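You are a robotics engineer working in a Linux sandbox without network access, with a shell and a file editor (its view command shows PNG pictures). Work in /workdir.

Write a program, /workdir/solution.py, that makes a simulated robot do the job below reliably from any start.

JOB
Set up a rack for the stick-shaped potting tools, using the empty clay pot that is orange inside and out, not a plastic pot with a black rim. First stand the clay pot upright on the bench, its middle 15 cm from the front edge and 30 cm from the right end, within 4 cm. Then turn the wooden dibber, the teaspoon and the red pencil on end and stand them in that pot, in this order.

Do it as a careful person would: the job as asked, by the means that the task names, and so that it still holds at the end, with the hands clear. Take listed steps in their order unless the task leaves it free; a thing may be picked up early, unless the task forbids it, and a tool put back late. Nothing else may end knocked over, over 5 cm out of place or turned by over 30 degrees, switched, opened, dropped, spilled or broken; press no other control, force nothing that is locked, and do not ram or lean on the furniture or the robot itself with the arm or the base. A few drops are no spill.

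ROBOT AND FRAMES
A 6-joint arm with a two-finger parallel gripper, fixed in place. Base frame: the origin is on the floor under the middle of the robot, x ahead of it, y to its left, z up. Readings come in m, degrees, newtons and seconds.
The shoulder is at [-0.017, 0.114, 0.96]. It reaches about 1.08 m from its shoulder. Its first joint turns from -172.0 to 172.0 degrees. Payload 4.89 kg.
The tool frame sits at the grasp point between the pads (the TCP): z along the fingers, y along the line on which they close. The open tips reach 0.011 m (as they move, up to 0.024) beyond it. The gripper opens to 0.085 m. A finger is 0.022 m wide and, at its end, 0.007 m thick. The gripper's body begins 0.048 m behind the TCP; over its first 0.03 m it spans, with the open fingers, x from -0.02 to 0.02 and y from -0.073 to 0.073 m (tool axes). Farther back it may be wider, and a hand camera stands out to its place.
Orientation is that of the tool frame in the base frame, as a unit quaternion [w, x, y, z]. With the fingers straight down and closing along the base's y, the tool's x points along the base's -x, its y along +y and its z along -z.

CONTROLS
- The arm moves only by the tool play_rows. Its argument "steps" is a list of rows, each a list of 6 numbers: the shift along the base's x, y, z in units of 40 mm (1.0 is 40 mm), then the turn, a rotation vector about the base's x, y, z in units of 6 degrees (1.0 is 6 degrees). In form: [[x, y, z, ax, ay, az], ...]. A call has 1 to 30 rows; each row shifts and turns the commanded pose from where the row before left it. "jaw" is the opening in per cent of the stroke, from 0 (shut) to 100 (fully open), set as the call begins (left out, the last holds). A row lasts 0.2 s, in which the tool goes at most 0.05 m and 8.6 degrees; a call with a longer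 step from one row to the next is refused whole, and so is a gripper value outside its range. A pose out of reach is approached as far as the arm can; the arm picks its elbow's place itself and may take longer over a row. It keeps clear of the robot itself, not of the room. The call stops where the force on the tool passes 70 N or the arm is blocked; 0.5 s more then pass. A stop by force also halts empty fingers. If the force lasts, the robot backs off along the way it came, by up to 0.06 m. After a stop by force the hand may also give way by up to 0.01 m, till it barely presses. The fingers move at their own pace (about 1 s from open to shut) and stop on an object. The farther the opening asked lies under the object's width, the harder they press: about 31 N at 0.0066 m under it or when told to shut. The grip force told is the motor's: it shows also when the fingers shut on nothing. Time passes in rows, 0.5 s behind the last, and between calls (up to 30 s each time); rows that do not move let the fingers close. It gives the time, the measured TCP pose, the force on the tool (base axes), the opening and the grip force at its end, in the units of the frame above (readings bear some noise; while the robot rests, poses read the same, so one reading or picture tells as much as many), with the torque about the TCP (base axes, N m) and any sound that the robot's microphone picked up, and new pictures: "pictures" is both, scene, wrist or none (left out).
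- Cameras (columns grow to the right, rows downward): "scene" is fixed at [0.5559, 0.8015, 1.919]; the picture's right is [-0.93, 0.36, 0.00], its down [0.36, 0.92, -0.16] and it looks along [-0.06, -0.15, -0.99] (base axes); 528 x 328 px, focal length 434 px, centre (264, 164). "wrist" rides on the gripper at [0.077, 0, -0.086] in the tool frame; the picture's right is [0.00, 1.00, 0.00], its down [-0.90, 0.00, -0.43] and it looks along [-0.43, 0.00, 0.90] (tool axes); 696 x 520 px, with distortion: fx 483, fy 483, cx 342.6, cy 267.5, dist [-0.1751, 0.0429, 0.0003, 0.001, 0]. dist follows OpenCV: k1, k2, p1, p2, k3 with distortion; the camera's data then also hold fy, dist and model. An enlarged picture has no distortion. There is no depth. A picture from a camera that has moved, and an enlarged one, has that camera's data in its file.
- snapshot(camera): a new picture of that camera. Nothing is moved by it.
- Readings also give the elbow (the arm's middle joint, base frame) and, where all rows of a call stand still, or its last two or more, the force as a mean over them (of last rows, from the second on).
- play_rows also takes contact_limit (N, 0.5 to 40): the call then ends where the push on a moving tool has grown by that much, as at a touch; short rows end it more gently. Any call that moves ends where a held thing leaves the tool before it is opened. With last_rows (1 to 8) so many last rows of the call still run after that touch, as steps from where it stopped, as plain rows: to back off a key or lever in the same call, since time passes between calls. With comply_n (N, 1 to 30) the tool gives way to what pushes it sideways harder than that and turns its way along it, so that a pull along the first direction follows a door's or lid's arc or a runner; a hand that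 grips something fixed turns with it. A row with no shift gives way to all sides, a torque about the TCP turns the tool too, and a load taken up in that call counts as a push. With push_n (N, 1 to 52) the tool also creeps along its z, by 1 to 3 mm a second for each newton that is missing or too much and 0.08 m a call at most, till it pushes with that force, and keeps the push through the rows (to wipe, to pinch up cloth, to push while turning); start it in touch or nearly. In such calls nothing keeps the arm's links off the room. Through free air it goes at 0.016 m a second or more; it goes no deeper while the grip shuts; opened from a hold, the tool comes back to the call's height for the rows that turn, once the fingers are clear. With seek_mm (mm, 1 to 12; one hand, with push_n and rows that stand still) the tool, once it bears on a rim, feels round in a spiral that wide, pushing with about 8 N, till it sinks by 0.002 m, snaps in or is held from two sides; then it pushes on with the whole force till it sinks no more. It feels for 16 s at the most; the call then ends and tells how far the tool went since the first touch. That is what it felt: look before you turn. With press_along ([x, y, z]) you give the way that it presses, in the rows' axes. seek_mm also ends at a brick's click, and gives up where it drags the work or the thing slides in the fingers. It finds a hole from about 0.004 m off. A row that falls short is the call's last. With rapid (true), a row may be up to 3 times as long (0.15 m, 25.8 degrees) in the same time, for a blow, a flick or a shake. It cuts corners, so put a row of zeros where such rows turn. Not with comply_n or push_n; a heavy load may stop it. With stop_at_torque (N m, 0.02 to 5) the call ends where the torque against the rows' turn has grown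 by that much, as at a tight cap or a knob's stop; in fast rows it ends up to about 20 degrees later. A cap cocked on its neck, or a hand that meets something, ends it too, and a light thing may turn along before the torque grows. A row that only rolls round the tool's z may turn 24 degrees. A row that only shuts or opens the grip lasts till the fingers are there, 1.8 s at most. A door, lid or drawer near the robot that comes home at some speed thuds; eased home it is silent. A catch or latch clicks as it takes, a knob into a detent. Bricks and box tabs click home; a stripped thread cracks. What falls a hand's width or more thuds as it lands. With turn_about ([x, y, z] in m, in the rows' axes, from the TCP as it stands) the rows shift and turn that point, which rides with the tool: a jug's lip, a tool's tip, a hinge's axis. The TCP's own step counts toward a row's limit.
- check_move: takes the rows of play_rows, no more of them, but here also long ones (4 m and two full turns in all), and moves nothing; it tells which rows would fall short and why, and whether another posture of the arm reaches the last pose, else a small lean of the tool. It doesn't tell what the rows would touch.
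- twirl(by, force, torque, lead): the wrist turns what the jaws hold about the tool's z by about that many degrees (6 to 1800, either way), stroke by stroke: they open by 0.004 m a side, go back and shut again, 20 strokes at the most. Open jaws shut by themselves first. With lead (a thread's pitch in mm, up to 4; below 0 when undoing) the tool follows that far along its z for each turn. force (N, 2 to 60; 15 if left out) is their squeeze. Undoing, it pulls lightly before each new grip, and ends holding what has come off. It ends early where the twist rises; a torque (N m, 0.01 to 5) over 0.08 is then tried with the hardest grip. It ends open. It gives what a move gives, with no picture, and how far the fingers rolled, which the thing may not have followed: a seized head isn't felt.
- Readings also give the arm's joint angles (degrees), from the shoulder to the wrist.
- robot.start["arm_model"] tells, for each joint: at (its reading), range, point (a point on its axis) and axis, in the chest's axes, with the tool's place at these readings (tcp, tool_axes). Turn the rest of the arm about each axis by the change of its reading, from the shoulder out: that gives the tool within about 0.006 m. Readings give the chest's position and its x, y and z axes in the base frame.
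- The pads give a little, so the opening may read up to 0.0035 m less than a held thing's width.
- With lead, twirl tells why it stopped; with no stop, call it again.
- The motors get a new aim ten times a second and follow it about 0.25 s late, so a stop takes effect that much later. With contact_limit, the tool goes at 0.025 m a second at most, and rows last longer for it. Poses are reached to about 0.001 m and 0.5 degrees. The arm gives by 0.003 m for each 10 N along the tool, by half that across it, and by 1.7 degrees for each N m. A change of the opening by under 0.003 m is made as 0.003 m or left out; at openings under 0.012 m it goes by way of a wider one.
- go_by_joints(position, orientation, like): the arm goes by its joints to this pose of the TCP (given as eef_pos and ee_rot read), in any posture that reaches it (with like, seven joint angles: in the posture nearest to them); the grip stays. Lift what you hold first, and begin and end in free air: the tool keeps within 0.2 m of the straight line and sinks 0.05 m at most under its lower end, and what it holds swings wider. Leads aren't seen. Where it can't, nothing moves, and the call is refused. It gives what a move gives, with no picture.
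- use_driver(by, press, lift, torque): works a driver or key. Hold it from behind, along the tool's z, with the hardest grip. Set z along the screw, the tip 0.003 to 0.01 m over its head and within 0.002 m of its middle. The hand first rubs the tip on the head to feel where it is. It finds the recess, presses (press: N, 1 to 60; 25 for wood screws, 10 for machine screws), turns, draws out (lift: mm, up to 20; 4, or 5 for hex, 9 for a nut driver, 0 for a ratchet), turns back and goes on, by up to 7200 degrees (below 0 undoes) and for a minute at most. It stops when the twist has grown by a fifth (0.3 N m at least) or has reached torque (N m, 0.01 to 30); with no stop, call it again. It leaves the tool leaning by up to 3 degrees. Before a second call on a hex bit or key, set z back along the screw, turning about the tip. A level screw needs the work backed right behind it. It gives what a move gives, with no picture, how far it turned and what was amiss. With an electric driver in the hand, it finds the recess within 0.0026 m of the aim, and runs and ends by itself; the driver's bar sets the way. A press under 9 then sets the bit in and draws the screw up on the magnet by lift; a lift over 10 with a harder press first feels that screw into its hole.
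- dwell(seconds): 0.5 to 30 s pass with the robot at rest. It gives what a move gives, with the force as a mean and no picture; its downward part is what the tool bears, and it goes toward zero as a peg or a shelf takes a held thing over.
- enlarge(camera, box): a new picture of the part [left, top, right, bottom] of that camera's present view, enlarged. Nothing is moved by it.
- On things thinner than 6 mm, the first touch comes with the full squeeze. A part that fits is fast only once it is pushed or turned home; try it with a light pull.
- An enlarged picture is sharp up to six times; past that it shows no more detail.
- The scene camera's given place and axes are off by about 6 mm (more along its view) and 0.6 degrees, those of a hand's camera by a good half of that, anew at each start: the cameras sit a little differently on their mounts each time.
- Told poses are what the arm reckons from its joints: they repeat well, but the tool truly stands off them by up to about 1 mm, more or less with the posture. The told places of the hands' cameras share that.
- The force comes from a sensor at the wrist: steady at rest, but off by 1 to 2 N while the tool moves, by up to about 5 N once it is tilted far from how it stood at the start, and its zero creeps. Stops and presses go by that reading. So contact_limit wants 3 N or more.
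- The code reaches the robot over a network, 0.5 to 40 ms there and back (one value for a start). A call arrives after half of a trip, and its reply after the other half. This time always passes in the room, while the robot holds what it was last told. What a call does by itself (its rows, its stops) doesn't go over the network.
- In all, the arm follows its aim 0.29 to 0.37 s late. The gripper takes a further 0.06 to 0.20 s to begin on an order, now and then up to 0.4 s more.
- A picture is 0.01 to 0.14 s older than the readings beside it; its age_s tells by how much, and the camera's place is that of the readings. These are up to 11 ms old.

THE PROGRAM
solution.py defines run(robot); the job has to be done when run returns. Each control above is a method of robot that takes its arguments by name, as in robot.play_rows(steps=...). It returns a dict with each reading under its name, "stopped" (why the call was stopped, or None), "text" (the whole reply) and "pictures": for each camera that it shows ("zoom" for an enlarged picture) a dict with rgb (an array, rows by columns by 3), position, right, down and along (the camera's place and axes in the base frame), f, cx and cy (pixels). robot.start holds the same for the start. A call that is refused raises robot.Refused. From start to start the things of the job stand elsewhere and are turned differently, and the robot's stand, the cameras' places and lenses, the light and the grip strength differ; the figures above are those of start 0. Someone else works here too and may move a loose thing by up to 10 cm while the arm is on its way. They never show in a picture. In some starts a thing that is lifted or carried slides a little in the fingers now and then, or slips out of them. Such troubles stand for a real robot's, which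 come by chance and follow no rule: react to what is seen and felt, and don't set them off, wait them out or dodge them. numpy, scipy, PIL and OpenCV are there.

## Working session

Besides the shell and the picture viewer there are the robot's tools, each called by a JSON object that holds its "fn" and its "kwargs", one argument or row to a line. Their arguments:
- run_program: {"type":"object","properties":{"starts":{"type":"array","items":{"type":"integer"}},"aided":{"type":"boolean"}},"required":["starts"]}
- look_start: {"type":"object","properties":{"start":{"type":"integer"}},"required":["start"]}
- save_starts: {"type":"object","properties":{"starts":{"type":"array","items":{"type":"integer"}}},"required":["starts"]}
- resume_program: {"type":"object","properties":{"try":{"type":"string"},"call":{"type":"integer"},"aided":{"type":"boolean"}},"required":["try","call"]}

Start 0 reads:
t: 0.0
eef_pos: [0.4532, 0.4281, 1.1237]
ee_rot: [0.0, 0.0, 1.0, 0.0]
force: [0.0, 0.0, 0.0]
torque: [0.0, 0.0, 0.0]
finger_gap: 0.0851
grasp_force: 0.1
joint angles: [34.1, 10.0, 0.0, 81.9, 91.9, 90.0, 34.1]
elbow: [0.1169, 0.0471, 1.379]
chest position: [-0.0001, -0.0001, 0.9601]
chest axes: [[1.0, 0.0, 0.0], [0.0, 1.0, 0.0], [0.0, 0.0, 1.0]]
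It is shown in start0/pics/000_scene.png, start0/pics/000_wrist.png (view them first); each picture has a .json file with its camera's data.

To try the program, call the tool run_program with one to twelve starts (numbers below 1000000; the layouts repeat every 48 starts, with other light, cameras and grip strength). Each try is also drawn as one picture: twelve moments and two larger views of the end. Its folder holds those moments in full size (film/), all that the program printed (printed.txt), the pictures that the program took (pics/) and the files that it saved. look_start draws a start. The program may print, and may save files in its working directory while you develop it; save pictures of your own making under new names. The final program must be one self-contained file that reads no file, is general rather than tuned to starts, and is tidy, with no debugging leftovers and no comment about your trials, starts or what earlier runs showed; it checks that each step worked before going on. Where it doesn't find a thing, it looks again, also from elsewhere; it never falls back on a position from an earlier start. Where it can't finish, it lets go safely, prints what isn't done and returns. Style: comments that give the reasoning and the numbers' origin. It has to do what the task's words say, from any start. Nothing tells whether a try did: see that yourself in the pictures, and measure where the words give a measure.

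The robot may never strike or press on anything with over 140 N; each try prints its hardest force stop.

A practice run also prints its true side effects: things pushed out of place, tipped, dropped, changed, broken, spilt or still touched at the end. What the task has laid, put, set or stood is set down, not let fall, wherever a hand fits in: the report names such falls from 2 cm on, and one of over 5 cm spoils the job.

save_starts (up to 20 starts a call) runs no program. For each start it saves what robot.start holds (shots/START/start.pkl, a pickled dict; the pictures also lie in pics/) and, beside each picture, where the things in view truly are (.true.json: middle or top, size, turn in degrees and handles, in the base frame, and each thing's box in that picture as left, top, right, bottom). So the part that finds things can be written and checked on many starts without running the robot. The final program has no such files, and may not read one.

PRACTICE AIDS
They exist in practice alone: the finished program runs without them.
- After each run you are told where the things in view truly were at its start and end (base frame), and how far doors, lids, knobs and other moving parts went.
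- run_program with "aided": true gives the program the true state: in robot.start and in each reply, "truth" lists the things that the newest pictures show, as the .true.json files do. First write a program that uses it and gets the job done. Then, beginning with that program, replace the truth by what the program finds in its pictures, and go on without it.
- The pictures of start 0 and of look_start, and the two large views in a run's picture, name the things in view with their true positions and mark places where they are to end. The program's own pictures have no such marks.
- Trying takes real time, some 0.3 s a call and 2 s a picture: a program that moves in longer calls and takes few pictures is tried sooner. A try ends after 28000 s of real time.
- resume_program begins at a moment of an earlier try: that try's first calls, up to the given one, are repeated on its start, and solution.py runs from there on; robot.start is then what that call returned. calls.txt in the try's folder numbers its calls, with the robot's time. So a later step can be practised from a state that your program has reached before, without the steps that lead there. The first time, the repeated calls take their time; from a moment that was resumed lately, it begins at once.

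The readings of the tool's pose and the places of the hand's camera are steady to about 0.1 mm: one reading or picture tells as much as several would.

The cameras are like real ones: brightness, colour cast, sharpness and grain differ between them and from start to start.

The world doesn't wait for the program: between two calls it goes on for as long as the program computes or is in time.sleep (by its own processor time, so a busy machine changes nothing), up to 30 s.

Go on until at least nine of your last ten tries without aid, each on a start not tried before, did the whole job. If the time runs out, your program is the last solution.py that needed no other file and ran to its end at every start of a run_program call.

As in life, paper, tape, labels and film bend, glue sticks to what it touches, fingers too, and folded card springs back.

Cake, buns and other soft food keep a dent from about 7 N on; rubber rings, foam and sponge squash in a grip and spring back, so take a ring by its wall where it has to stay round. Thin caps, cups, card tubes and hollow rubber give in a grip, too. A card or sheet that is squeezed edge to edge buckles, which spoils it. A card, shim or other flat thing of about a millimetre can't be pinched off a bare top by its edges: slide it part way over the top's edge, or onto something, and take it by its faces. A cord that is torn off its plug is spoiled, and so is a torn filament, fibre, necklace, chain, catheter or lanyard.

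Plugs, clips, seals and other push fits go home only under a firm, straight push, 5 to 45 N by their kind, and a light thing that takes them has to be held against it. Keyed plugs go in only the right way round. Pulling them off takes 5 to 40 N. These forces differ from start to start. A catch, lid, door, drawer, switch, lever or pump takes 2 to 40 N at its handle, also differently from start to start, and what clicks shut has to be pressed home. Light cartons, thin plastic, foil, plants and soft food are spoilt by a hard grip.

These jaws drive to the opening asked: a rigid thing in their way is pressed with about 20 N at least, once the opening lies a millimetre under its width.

```bash
cd /workdir; ls -laR . | head -50; cat start0/pics/*.json; python3 -c "import sys, numpy, scipy, cv2, PIL; print(sys.version, numpy.__version__, scipy.__version__, cv2.__version__, PIL.__version__)"; nproc; free -g
```

```text
.:
total 16
drwxr-xr-x  4 agent agent 4096 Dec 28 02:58 .
drwxr-xr-x 22 root  root  4096 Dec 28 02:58 ..
drwxr-xr-x  2 agent agent 4096 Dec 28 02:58 pics
drwxr-xr-x  3 agent agent 4096 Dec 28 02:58 start0

./pics:
total 8
drwxr-xr-x 2 agent agent 4096 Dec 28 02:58 .
drwxr-xr-x 4 agent agent 4096 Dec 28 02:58 ..

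./start0:
total 12
drwxr-xr-x 3 agent agent 4096 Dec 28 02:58 .
drwxr-xr-x 4 agent agent 4096 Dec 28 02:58 ..
drwxr-xr-x 2 agent agent 4096 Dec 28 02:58 pics

./start0/pics:
total 800
drwxr-xr-x 2 agent agent   4096 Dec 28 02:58 .
drwxr-xr-x 3 agent agent   4096 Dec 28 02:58 ..
-rw-r--r-- 1 agent agent    196 Jan  1  1970 000_scene.json
-rw-r--r-- 1 agent agent 257574 Jan  1  1970 000_scene.png
-rw-r--r-- 1 agent agent    272 Jan  1  1970 000_wrist.json
-rw-r--r-- 1 agent agent 544331 Jan  1  1970 000_wrist.png
{"position": [0.5559, 0.8015, 1.919], "right": [-0.9321, 0.3621, 0.0], "down": [0.3573, 0.9196, -0.1633], "along": [-0.0591, -0.1522, -0.9866], "f": 434.1, "cx": 264.0, "cy": 164.0, "age_s": 0.04}{"position": [0.3749, 0.4279, 1.2103], "right": [-0.0007, 1.0, -0.0009], "down": [0.902, 0.0011, 0.4317], "along": [0.4317, -0.0006, -0.902], "f": 483.0, "cx": 342.6, "cy": 267.5, "fy": 483.0, "dist": [-0.1751, 0.0429, 0.0003, 0.001, 0], "model": "radial", "age_s": 0.024}3.13.15 (main, Aug  5 2026, 12:25:43) [GCC 15.3.0] 2.3.5 1.16.1 4.12.0 12.3.0
2
               total        used        free      shared  buff/cache   available
Mem:               3           0           3           0           0           3
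Swap:              0           0           0
```

View /workdir/start0/pics/000_scene.png

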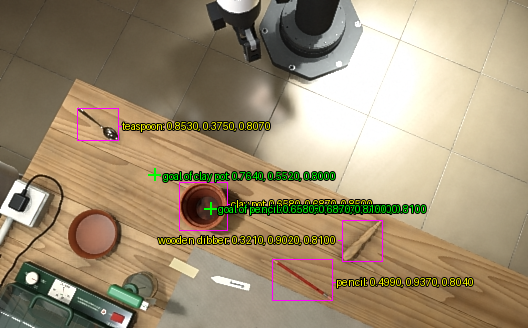

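View /workdir/start0/pics/000_wrist.png

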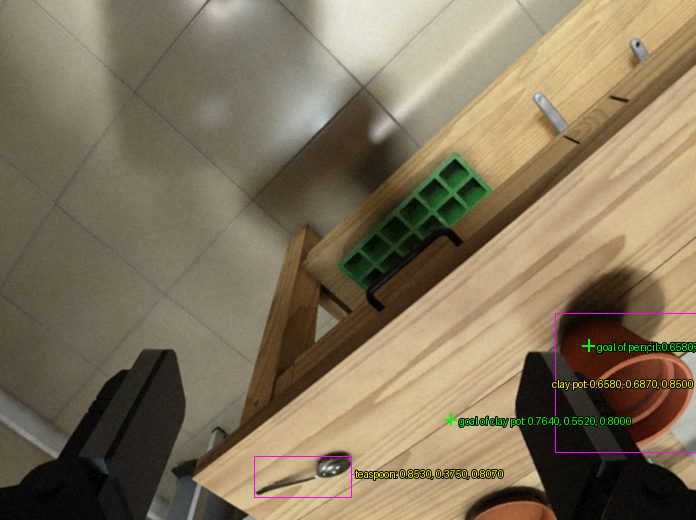

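{"fn": "save_starts", "kwargs": {
  "starts": [0,1,2,3,4,5,6,7,8,9,10,11,12,13,14,15,16,17,18,19]
}}

```text
shots/0: start.pkl, pics/000_scene.true.json, pics/000_wrist.true.json
shots/1: start.pkl, pics/000_scene.true.json, pics/000_wrist.true.json
shots/2: start.pkl, pics/000_scene.true.json, pics/000_wrist.true.json
shots/3: start.pkl, pics/000_scene.true.json, pics/000_wrist.true.json
shots/4: start.pkl, pics/000_scene.true.json, pics/000_wrist.true.json
shots/5: start.pkl, pics/000_scene.true.json, pics/000_wrist.true.json
shots/6: start.pkl, pics/000_scene.true.json, pics/000_wrist.true.json
shots/7: start.pkl, pics/000_scene.true.json, pics/000_wrist.true.json
shots/8: start.pkl, pics/000_scene.true.json, pics/000_wrist.true.json
shots/9: start.pkl, pics/000_scene.true.json, pics/000_wrist.true.json
shots/10: start.pkl, pics/000_scene.true.json, pics/000_wrist.true.json
shots/11: start.pkl, pics/000_scene.true.json, pics/000_wrist.true.json
shots/12: start.pkl, pics/000_scene.true.json, pics/000_wrist.true.json
shots/13: start.pkl, pics/000_scene.true.json, pics/000_wrist.true.json
shots/14: start.pkl, pics/000_scene.true.json, pics/000_wrist.true.json
shots/15: start.pkl, pics/000_scene.true.json, pics/000_wrist.true.json
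shots/16: start.pkl, pics/000_scene.true.json, pics/000_wrist.true.json
shots/17: start.pkl, pics/000_scene.true.json, pics/000_wrist.true.json
shots/18: start.pkl, pics/000_scene.true.json, pics/000_wrist.true.json
shots/19: start.pkl, pics/000_scene.true.json, pics/000_wrist.true.json
```

{"fn": "look_start", "kwargs": {
  "start": 1
}}

```text
t: 0.0
eef_pos: [0.1157, 0.5189, 1.1467]
ee_rot: [0.0, 0.0, 1.0, 0.0]
force: [0.0, 0.0, 0.0]
torque: [0.0, 0.0, 0.0]
finger_gap: 0.0851
grasp_force: 0.0
joint angles: [69.0, 1.6, 0.0, 87.8, 89.4, 90.0, 69.0]
elbow: [0.0581, 0.0141, 1.3851]
chest position: [0.0001, 0.0003, 0.9602]
chest axes: [[1.0, 0.0, 0.0], [0.0, 1.0, 0.0], [0.0, 0.0, 1.0]]
pictures: runs/002_start1/pics/000_scene.png, runs/002_start1/pics/000_wrist.png
```

{"fn": "save_starts", "kwargs": {
  "starts": [20,21,22,23,24,25,26,27,28,29,30,31]
}}

```text
shots/20: start.pkl, pics/000_scene.true.json, pics/000_wrist.true.json
shots/21: start.pkl, pics/000_scene.true.json, pics/000_wrist.true.json
shots/22: start.pkl, pics/000_scene.true.json, pics/000_wrist.true.json
shots/23: start.pkl, pics/000_scene.true.json, pics/000_wrist.true.json
shots/24: start.pkl, pics/000_scene.true.json, pics/000_wrist.true.json
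shots/25: start.pkl, pics/000_scene.true.json, pics/000_wrist.true.json
shots/26: start.pkl, pics/000_scene.true.json, pics/000_wrist.true.json
shots/27: start.pkl, pics/000_scene.true.json, pics/000_wrist.true.json
shots/28: start.pkl, pics/000_scene.true.json, pics/000_wrist.true.json
shots/29: start.pkl, pics/000_scene.true.json, pics/000_wrist.true.json
shots/30: start.pkl, pics/000_scene.true.json, pics/000_wrist.true.json
shots/31: start.pkl, pics/000_scene.true.json, pics/000_wrist.true.json
```

```bash
cd /workdir; ls -R shots/0; cat shots/0/pics/*.true.json; python3 -c "
import pickle
d=pickle.load(open('shots/0/start.pkl','rb'))
for k,v in d.items():
    if k!='pictures': print(k,':',v)
for k,v in d['pictures'].items():
    print(k,{a:(b if a!='rgb' else b.shape) for a,b in v.items()})
"
```

```text
shots/0:
pics
start.pkl

shots/0/pics:
000_scene.json
000_scene.png
000_scene.true.json
000_wrist.json
000_wrist.png
000_wrist.true.json
{"time_s": 0.0, "things": [{"name": "clay pot", "centre": [0.658, 0.687, 0.85], "size": [0.112, 0.109, 0.1], "yaw": 152.0, "tilt": 0, "foot_top_z": [0.8, 0.9], "box": [179, 182, 227, 230]}, {"name": "potting bench", "top": [0.325, 0.962, 0.8], "size": [1.72, 0.24], "yaw": -45.0}, {"name": "wooden dibber", "centre": [0.321, 0.902, 0.81], "size": [0.14, 0.023, 0.023], "yaw": -158.0, "tilt": 4, "foot_top_z": [0.794, 0.826], "box": [342, 220, 382, 261]}, {"name": "teaspoon", "centre": [0.853, 0.375, 0.807], "size": [0.14, 0.029, 0.014], "yaw": 122.0, "tilt": 0, "foot_top_z": [0.8, 0.814], "handles": [[0.863, 0.358, 0.807]], "box": [77, 108, 118, 140]}, {"name": "pencil", "centre": [0.499, 0.937, 0.804], "size": [0.172, 0.008, 0.008], "yaw": -55.0, "tilt": 0, "foot_top_z": [0.8, 0.808], "box": [272, 259, 332, 300]}]}{"time_s": 0.0, "things":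 [{"name": "clay pot", "centre": [0.658, 0.687, 0.85], "size": [0.112, 0.109, 0.1], "yaw": 152.0, "tilt": 0, "foot_top_z": [0.8, 0.9], "box": [555, 313, 697, 452]}, {"name": "potting bench", "top": [0.325, 0.962, 0.8], "size": [1.72, 0.24], "yaw": -45.0}, {"name": "wooden dibber", "centre": [0.321, 0.902, 0.81], "size": [0.14, 0.023, 0.023], "yaw": -158.0, "tilt": 4, "foot_top_z": [0.794, 0.826]}, {"name": "teaspoon", "centre": [0.853, 0.375, 0.807], "size": [0.14, 0.029, 0.014], "yaw": 122.0, "tilt": 0, "foot_top_z": [0.8, 0.814], "handles": [[0.863, 0.358, 0.807]], "box": [254, 456, 351, 497]}, {"name": "pencil", "centre": [0.499, 0.937, 0.804], "size": [0.172, 0.008, 0.008], "yaw": -55.0, "tilt": 0, "foot_top_z": [0.8, 0.808]}]}stopped : None
text : t: 0.0
eef_pos: [0.4532, 0.4281, 1.1237]
ee_rot: [0.0, 0.0, 1.0, 0.0]
force: [0.0, 0.0, 0.0]
torque: [0.0, 0.0, 0.0]
finger_gap: 0.0851
grasp_force: 0.1
joint angles: [34.1, 10.0, 0.0, 81.9, 91.9, 90.0, 34.1]
elbow: [0.1169, 0.0471, 1.379]
chest position: [-0.0001, -0.0001, 0.9601]
chest axes: [[1.0, 0.0, 0.0], [0.0, 1.0, 0.0], [0.0, 0.0, 1.0]]
t : 0.0
eef_pos : [0.4532, 0.4281, 1.1237]
ee_rot : [0.0, 0.0, 1.0, 0.0]
force : [0.0, 0.0, 0.0]
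torque : [0.0, 0.0, 0.0]
finger_gap : 0.0851
grasp_force : 0.1
joint angles : [34.1, 10.0, 0.0, 81.9, 91.9, 90.0, 34.1]
elbow : [0.1169, 0.0471, 1.379]
chest position : [-0.0001, -0.0001, 0.9601]
chest axes : [[1.0, 0.0, 0.0], [0.0, 1.0, 0.0], [0.0, 0.0, 1.0]]
arm_model : {'at': [34.12, 9.99, 0.0, 81.89, 91.89, 89.99, 34.09], 'range': [[-170.0, 170.0], [-95.0, 112.0], [0.0, 0.0], [2.0, 164.0], [-66.0, 273.0], [-170.0, 170.0], [-175.0, 175.0]], 'point': [[0.06, 0.0, 0.0], [-0.0174, 0.1142, 0.0], [-0.0174, 0.1142, 0.0], [0.1171, 0.0471, 0.4186], [0.4414, 0.2669, 0.4057], [0.3702, 0.3721, 0.4057], [0.453, 0.4282, 0.3057]], 'axis': [[0.0, 0.0, 1.0], [-0.561, 0.8278, 0.0], [0.0, 0.0, 0.0], [-0.561, 0.8278, 0.0], [0.561, -0.8278, 0.0], [-0.8278, -0.561, -0.0002], [0.0, 0.0003, -1.0]], 'slides': [False, False, False, False, False, False, False], 'tcp': [0.453, 0.4282, 0.1637], 'tool_axes': [[-1.0, -0.0006, 0.0], [-0.0006, 1.0, 0.0003], [0.0, 0.0003, -1.0]]}
scene {'position': array([0.5559, 0.8015, 1.919 ]), 'right': array([-0.9321,  0.3621,  0.    ]), 'down': array([ 0.3573,  0.9196, -0.1633]), 'along': array([-0.0591, -0.1522, -0.9866]), 'f': 434.1, 'cx': 264.0, 'cy': 164.0, 'age_s': 0.04, 'rgb': (328, 528, 3)}
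wrist {'position': array([0.3749, 0.4279, 1.2103]), 'right': array([-7.e-04,  1.e+00, -9.e-04]), 'down': array([0.902 , 0.0011, 0.4317]), 'along': array([ 4.317e-01, -6.000e-04, -9.020e-01]), 'f': 483.0, 'cx': 342.6, 'cy': 267.5, 'fy': 483.0, 'dist': array([-0.1751,  0.0429,  0.0003,  0.001 ,  0.    ]), 'model': 'radial', 'age_s': 0.024, 'rgb': (520, 696, 3)}
```

```bash
cd /workdir; mkdir -p tmp; cat > tmp/mont.py <<'E'
import sys, cv2, numpy as np
def mont(files, out, cols=3, scale=1.0, labels=None):
    ims=[cv2.imread(f) if isinstance(f,str) else f for f in files]
    ims=[cv2.resize(i,None,fx=scale,fy=scale,interpolation=cv2.INTER_AREA if scale<1 else cv2.INTER_CUBIC) for i in ims]
    h=max(i.shape[0] for i in ims); w=max(i.shape[1] for i in ims)
    rows=(len(ims)+cols-1)//cols
    M=np.zeros((rows*h,cols*w,3),np.uint8)
    for k,i in enumerate(ims):
        r,c=divmod(k,cols)
        M[r*h:r*h+i.shape[0],c*w:c*w+i.shape[1]]=i
        if labels: 
            cv2.putText(M,str(labels[k]),(c*w+4,r*h+16),0,0.55,(0,0,0),3)
            cv2.putText(M,str(labels[k]),(c*w+4,r*h+16),0,0.55,(0,255,255),1)
    cv2.imwrite(out,M)
E
python3 -c "
import sys; sys.path.insert(0,'tmp')
from mont import mont
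for a in range(0,32,12):
    s=list(range(a,min(a+12,32)))
    mont([f'shots/{i}/pics/000_scene.png' for i in s],f'tmp/sc{a}.png',3,1,s)
    mont([f'shots/{i}/pics/000_wrist.png' for i in s],f'tmp/wr{a}.png',4,0.6,s)
import json,pickle
for i in range(32):
    d=pickle.load(open(f'shots/{i}/start.pkl','rb'))
    t=json.load(open(f'shots/{i}/pics/000_scene.true.json'))
    p=d['pictures']['scene']
    print(i,d['eef_pos'],p['position'],p['along'],p['f'],p['rgb'].shape, d['pictures']['wrist']['rgb'].shape, d['chest position'])
    for x in t['things']: print('    ',x['name'],x.get('centre',x.get('top')),x['size'],x['yaw'],x.get('tilt'),x.get('box'))
" > tmp/list.txt; head -100 tmp/list.txt
```

```text
0 [0.4532, 0.4281, 1.1237] [0.5559 0.8015 1.919 ] [-0.0591 -0.1522 -0.9866] 434.1 (328, 528, 3) (520, 696, 3) [-0.0001, -0.0001, 0.9601]
     clay pot [0.658, 0.687, 0.85] [0.112, 0.109, 0.1] 152.0 0 [179, 182, 227, 230]
     potting bench [0.325, 0.962, 0.8] [1.72, 0.24] -45.0 None None
     wooden dibber [0.321, 0.902, 0.81] [0.14, 0.023, 0.023] -158.0 4 [342, 220, 382, 261]
     teaspoon [0.853, 0.375, 0.807] [0.14, 0.029, 0.014] 122.0 0 [77, 108, 118, 140]
     pencil [0.499, 0.937, 0.804] [0.172, 0.008, 0.008] -55.0 0 [272, 259, 332, 300]
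1 [0.1157, 0.5189, 1.1467] [0.7028 0.2361 1.9771] [-0.2029  0.2476 -0.9474] 279.9 (328, 528, 3) (520, 696, 3) [0.0001, 0.0003, 0.9602]
     clay pot [0.731, 0.554, 0.85] [0.112, 0.109, 0.1] 117.0 0 [304, 185, 333, 214]
     potting bench [0.325, 0.891, 0.8] [1.72, 0.24] -45.0 None None
     wooden dibber [0.347, 0.976, 0.81] [0.14, 0.023, 0.023] -62.0 4 [298, 75, 305, 101]
     teaspoon [0.913, 0.272, 0.807] [0.14, 0.029, 0.014] -116.0 0 [294, 280, 326, 300]
     pencil [0.578, 0.68, 0.804] [0.172, 0.008, 0.008] 110.0 0 [296, 143, 308, 178]
2 [0.171, 0.412, 1.2191] [0.4777 0.4822 2.0266] [-0.0366  0.2064 -0.9778] 333.5 (328, 528, 3) (520, 696, 3) [-0.0002, -0.0001, 0.9599]
     clay pot [0.658, 0.686, 0.85] [0.112, 0.109, 0.1] 5.0 0 [308, 171, 341, 203]
     potting bench [0.29, 0.997, 0.8] [1.72, 0.24] -45.0 None None
     wooden dibber [0.212, 1.065, 0.81] [0.14, 0.023, 0.023] 75.0 4 [212, 63, 230, 92]
     teaspoon [0.811, 0.383, 0.807] [0.14, 0.029, 0.014] -6.0 0 [331, 277, 371, 292]
     pencil [0.365, 0.863, 0.804] [0.172, 0.008, 0.008] 111.0 0 [246, 111, 255, 154]
3 [0.5551, 0.0781, 1.1368] [0.2157 0.3348 1.8991] [ 0.2811  0.1729 -0.944 ] 413.1 (328, 528, 3) (520, 696, 3) [-0.0, -0.0001, 0.9601]
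     clay pot [0.518, 0.759, 0.85] [0.112, 0.109, 0.1] -148.0 0 [166, 96, 209, 141]
     potting bench [0.219, 0.926, 0.8] [1.72, 0.24] -45.0 None None
     wooden dibber [0.296, 0.711, 0.81] [0.14, 0.023, 0.023] 140.0 4 [134, 191, 185, 211]
     teaspoon [0.696, 0.338, 0.807] [0.14, 0.029, 0.014] 121.0 0 [328, 147, 378, 157]
     pencil [0.321, 0.931, 0.805] [0.172, 0.008, 0.008] -128.0 1 [93, 127, 110, 183]
4 [0.5018, 0.1895, 1.124] [0.4593 0.501  1.9508] [ 0.0781  0.0865 -0.9932] 444.2 (328, 528, 3) (520, 696, 3) [-0.0002, -0.0001, 0.9599]
     clay pot [0.653, 0.586, 0.85] [0.112, 0.109, 0.1] -77.0 0 [279, 110, 325, 156]
     potting bench [0.325, 0.891, 0.8] [1.72, 0.24] -45.0 None None
     wooden dibber [0.421, 0.844, 0.81] [0.14, 0.023, 0.023] 98.0 4 [148, 109, 189, 144]
     teaspoon [0.897, 0.342, 0.807] [0.14, 0.029, 0.014] -133.0 0 [427, 120, 438, 173]
     pencil [0.401, 0.681, 0.804] [0.172, 0.008, 0.008] -28.0 0 [171, 168, 237, 186]
5 [0.3187, 0.3208, 1.1967] [0.4724 0.3121 1.9786] [-0.089   0.2612 -0.9612] 306.6 (328, 528, 3) (520, 696, 3) [-0.0, -0.0, 0.9601]
     clay pot [0.528, 0.656, 0.85] [0.112, 0.109, 0.1] -113.0 0 [297, 153, 328, 183]
     potting bench [0.219, 0.926, 0.8] [1.72, 0.24] -45.0 None None
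     wooden dibber [0.144, 0.926, 0.81] [0.14, 0.023, 0.023] -83.0 4 [238, 71, 248, 101]
     teaspoon [0.746, 0.289, 0.807] [0.14, 0.029, 0.014] -79.0 0 [331, 268, 339, 310]
     pencil [0.318, 0.877, 0.804] [0.172, 0.008, 0.008] 163.0 0 [260, 98, 294, 121]
6 [0.2241, 0.4118, 1.1899] [0.4707 0.5958 1.9677] [-0.0379 -0.0043 -0.9993] 370.1 (328, 528, 3) (520, 696, 3) [0.0001, 0.0001, 0.9602]
     clay pot [0.619, 0.646, 0.85] [0.112, 0.109, 0.1] -11.0 0 [276, 80, 315, 120]
     potting bench [0.29, 0.926, 0.8] [1.72, 0.24] -45.0 None None
     wooden dibber [0.346, 0.89, 0.81] [0.14, 0.023, 0.023] -57.0 4 [153, 102, 198, 116]
     teaspoon [0.841, 0.302, 0.807] [0.14, 0.029, 0.014] -168.0 0 [409, 114, 436, 153]
     pencil [0.529, 0.813, 0.805] [0.172, 0.008, 0.008] -178.0 2 [216, 65, 254, 107]
7 [0.1598, 0.5467, 1.1444] [0.3409 0.5456 1.9597] [ 0.0948  0.0592 -0.9937] 450.6 (328, 528, 3) (520, 696, 3) [0.0001, -0.0, 0.9601]
     clay pot [0.556, 0.678, 0.85] [0.112, 0.109, 0.1] -83.0 0 [238, 89, 285, 136]
     potting bench [0.29, 0.856, 0.8] [1.72, 0.24] -45.0 None None
     wooden dibber [0.299, 0.909, 0.81] [0.14, 0.023, 0.023] -50.0 4 [104, 150, 160, 163]
     teaspoon [0.776, 0.269, 0.807] [0.14, 0.029, 0.014] 8.0 0 [427, 108, 451, 157]
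     pencil [0.437, 0.725, 0.804] [0.172, 0.008, 0.008] 41.0 0 [216, 116, 227, 182]
8 [0.349, 0.4385, 1.1737] [0.8311 0.5346 1.8212] [-0.3549  0.0608 -0.9329] 346.1 (328, 528, 3) (520, 696, 3) [0.0, 0.0002, 0.9599]
     clay pot [0.59, 0.622, 0.85] [0.112, 0.109, 0.1] -25.0 0 [257, 182, 298, 222]
     potting bench [0.219, 0.926, 0.8] [1.72, 0.24] -45.0 None None
     wooden dibber [0.359, 0.896, 0.81] [0.14, 0.023, 0.023] 12.0 4 [334, 109, 355, 146]
     teaspoon [0.729, 0.31, 0.807] [0.14, 0.029, 0.014] 39.0 0 [160, 257, 195, 293]
     pencil [0.448, 0.71, 0.804] [0.172, 0.008, 0.008] 105.0 0 [271, 151, 319, 173]
9 [0.121, 0.4588, 1.2141] [0.1742 0.6479 1.9803] [ 0.2332 -0.04   -0.9716] 348.6 (328, 528, 3) (520, 696, 3) [-0.0, 0.0, 0.9599]
     clay pot [0.514, 0.66, 0.85] [0.112, 0.109, 0.1] 145.0 0 [227, 126, 261, 160]
     potting bench [0.255, 0.891, 0.8] [1.72, 0.24] -45.0 None None
     wooden dibber [0.247, 0.885, 0.81] [0.14, 0.023, 0.023] -28.0 4 [181, 217, 199, 259]
     teaspoon [0.855, 0.33, 0.807] [0.14, 0.029, 0.014] 125.0 0 [305, 39, 331, 62]
     pencil [0.411, 0.619, 0.804] [0.172, 0.008, 0.008] 121.0 0 [243, 160, 281, 193]
10 [0.1934, 0.4073, 1.1173] [0.7465 0.6951 1.966 ] [-0.246  -0.017  -0.9691] 333.2 (328, 528, 3) (520, 696, 3) [0.0001, -0.0001, 0.9601]
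     clay pot [0.651, 0.658, 0.85] [0.112, 0.109, 0.1] -139.0 0 [235, 200, 271, 235]
     potting bench [0.255, 0.962, 0.8] [1.72, 0.24] -45.0 None None
     wooden dibber [0.258, 0.985, 0.81] [0.14, 0.023, 0.023] -40.0 4 [336, 105, 362, 133]
     teaspoon [0.835, 0.39, 0.807] [0.14, 0.029, 0.014] 108.0 0 [149, 263, 190, 277]
     pencil [0.381, 0.824, 0.804] [0.172, 0.008, 0.008] 48.0 0 [287, 132, 322, 165]
11 [0.1867, 0.5287, 1.1467] [0.6372 0.587  1.9192] [-0.1196 -0.057  -0.9912] 377.4 (328, 528, 3) (520, 696, 3) [-0.0001, 0.0002, 0.96]
     clay pot [0.724, 0.662, 0.85] [0.112, 0.109, 0.1] -94.0 0 [257, 235, 300, 279]
     potting bench [0.29, 0.926, 0.8] [1.72, 0.24] -45.0 None None
     wooden dibber [0.344, 0.749, 0.81] [0.14, 0.023, 0.023] -70.0 4 [335, 143, 384, 153]
     teaspoon [0.892, 0.315, 0.807] [0.14, 0.029, 0.014] -135.0 0 [133, 231, 152, 278]
     pencil [0.583, 0.804, 0.804] [0.172, 0.008, 0.008] -56.0 0 [313, 224, 373, 235]
12 [0.42, 0.3109, 1.1242] [0.6756 0.6636 1.9935] [-0.2317 -0.0267 -0.9724] 329.3 (328, 528, 3) (520, 696, 3) [-0.0001, -0.0002, 0.9599]
     clay pot [0.709, 0.672, 0.85] [0.112, 0.109, 0.1] -125.0 0 [247, 234, 281, 271]
     potting bench [0.29, 0.926, 0.8] [1.72, 0.24] -45.0 None None
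     wooden dibber [0.158, 0.956, 0.81] [0.14, 0.023, 0.023] -138.0 4 [342, 99, 368, 127]
     teaspoon [0.812, 0.289, 0.807] [0.14, 0.029, 0.014] 102.0 0 [130, 263, 170, 272]
     pencil [0.489, 0.732, 0.804] [0.172, 0.008, 0.008] 30.0 0 [277, 169, 298, 214]
13 [0.1195, 0.4591, 1.2012] [0.6724 0.6488 1.9933] [-0.1553  0.0046 -0.9879] 274.2 (328, 528, 3) (520, 696, 3) [-0.0001, -0.0002, 0.9599]
     clay pot [0.543, 0.707, 0.85] [0.112, 0.109, 0.1] 47.0 0 [263, 161, 291, 189]
     potting bench [0.29, 0.926, 0.8] [1.72, 0.24] -45.0 None None
     wooden dibber [0.391, 0.988, 0.81] [0.14, 0.023, 0.023] -51.0 4 [326, 131, 350, 152]
     teaspoon [0.903, 0.425, 0.807] [0.14, 0.029, 0.014] 126.0 0 [198, 254, 225, 276]
     pencil [0.269, 0.851, 0.804] [0.172, 0.008, 0.008] -138.0 9 [292, 104, 319, 130]
14 [0.5572, 0.0608, 1.199] [0.2675 0.4067 1.9387] [ 0.2615  0.0797 -0.9619] 388.3 (328, 528, 3) (520, 696, 3) [-0.0, 0.0001, 0.9601]
     clay pot [0.567, 0.71, 0.85] [0.112, 0.109, 0.1] -45.0 0 [168, 117, 208, 157]
     potting bench [0.29, 0.926, 0.8] [1.72, 0.24] -45.0 None None
     wooden dibber [0.358, 0.905, 0.81] [0.14, 0.023, 0.023] -78.0 4 [83, 186, 132, 195]
     teaspoon [0.824, 0.278, 0.807] [0.14, 0.029, 0.014] -178.0 0 [342, 89, 354, 128]
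     pencil [0.472, 0.791, 0.804] [0.172, 0.008, 0.008] 26.0 0 [154, 140, 162, 195]
15 [0.5752, 0.2609, 1.1289] [0.3791 0.7469 1.946 ] [-0.0019 -0.1706 -0.9853] 427.5 (328, 528, 3) (520, 696, 3) [0.0, 0.0001, 0.9599]
     clay pot [0.622, 0.56, 0.85] [0.112, 0.109, 0.1] 92.0 0 [139, 142, 185, 186]
     potting bench [0.255, 0.891, 0.8] [1.72, 0.24] -45.0 None None
     wooden dibber [0.213, 0.845, 0.81] [0.14, 0.023, 0.023] 145.0 4 [302, 258, 348, 291]
     teaspoon [0.769, 0.305, 0.807] [0.14, 0.029, 0.014] -21.0 0 [95, 70, 142, 90]
     pencil [0.527, 0.655, 0.804] [0.172, 0.008, 0.008] 63.0 0 [189, 175, 220, 235]
16 [0.3505, 0.2929, 1.2095] [0.6527 0.6729 1.9597] [-0.1597 -0.0343 -0.9866] 317.2 (328, 528, 3) (520, 696, 3) [-0.0002, -0.0001, 0.96]
     clay pot [0.752, 0.709, 0.85] [0.112, 0.109, 0.1] 7.0 0 [252, 232, 286, 267]
     potting bench [0.325, 0.962, 0.8] [1.72, 0.24] -45.0 None None
     wooden dibber [0.368, 0.935, 0.81] [0.14, 0.023, 0.023] -154.0 4 [343, 138, 357, 174]
```

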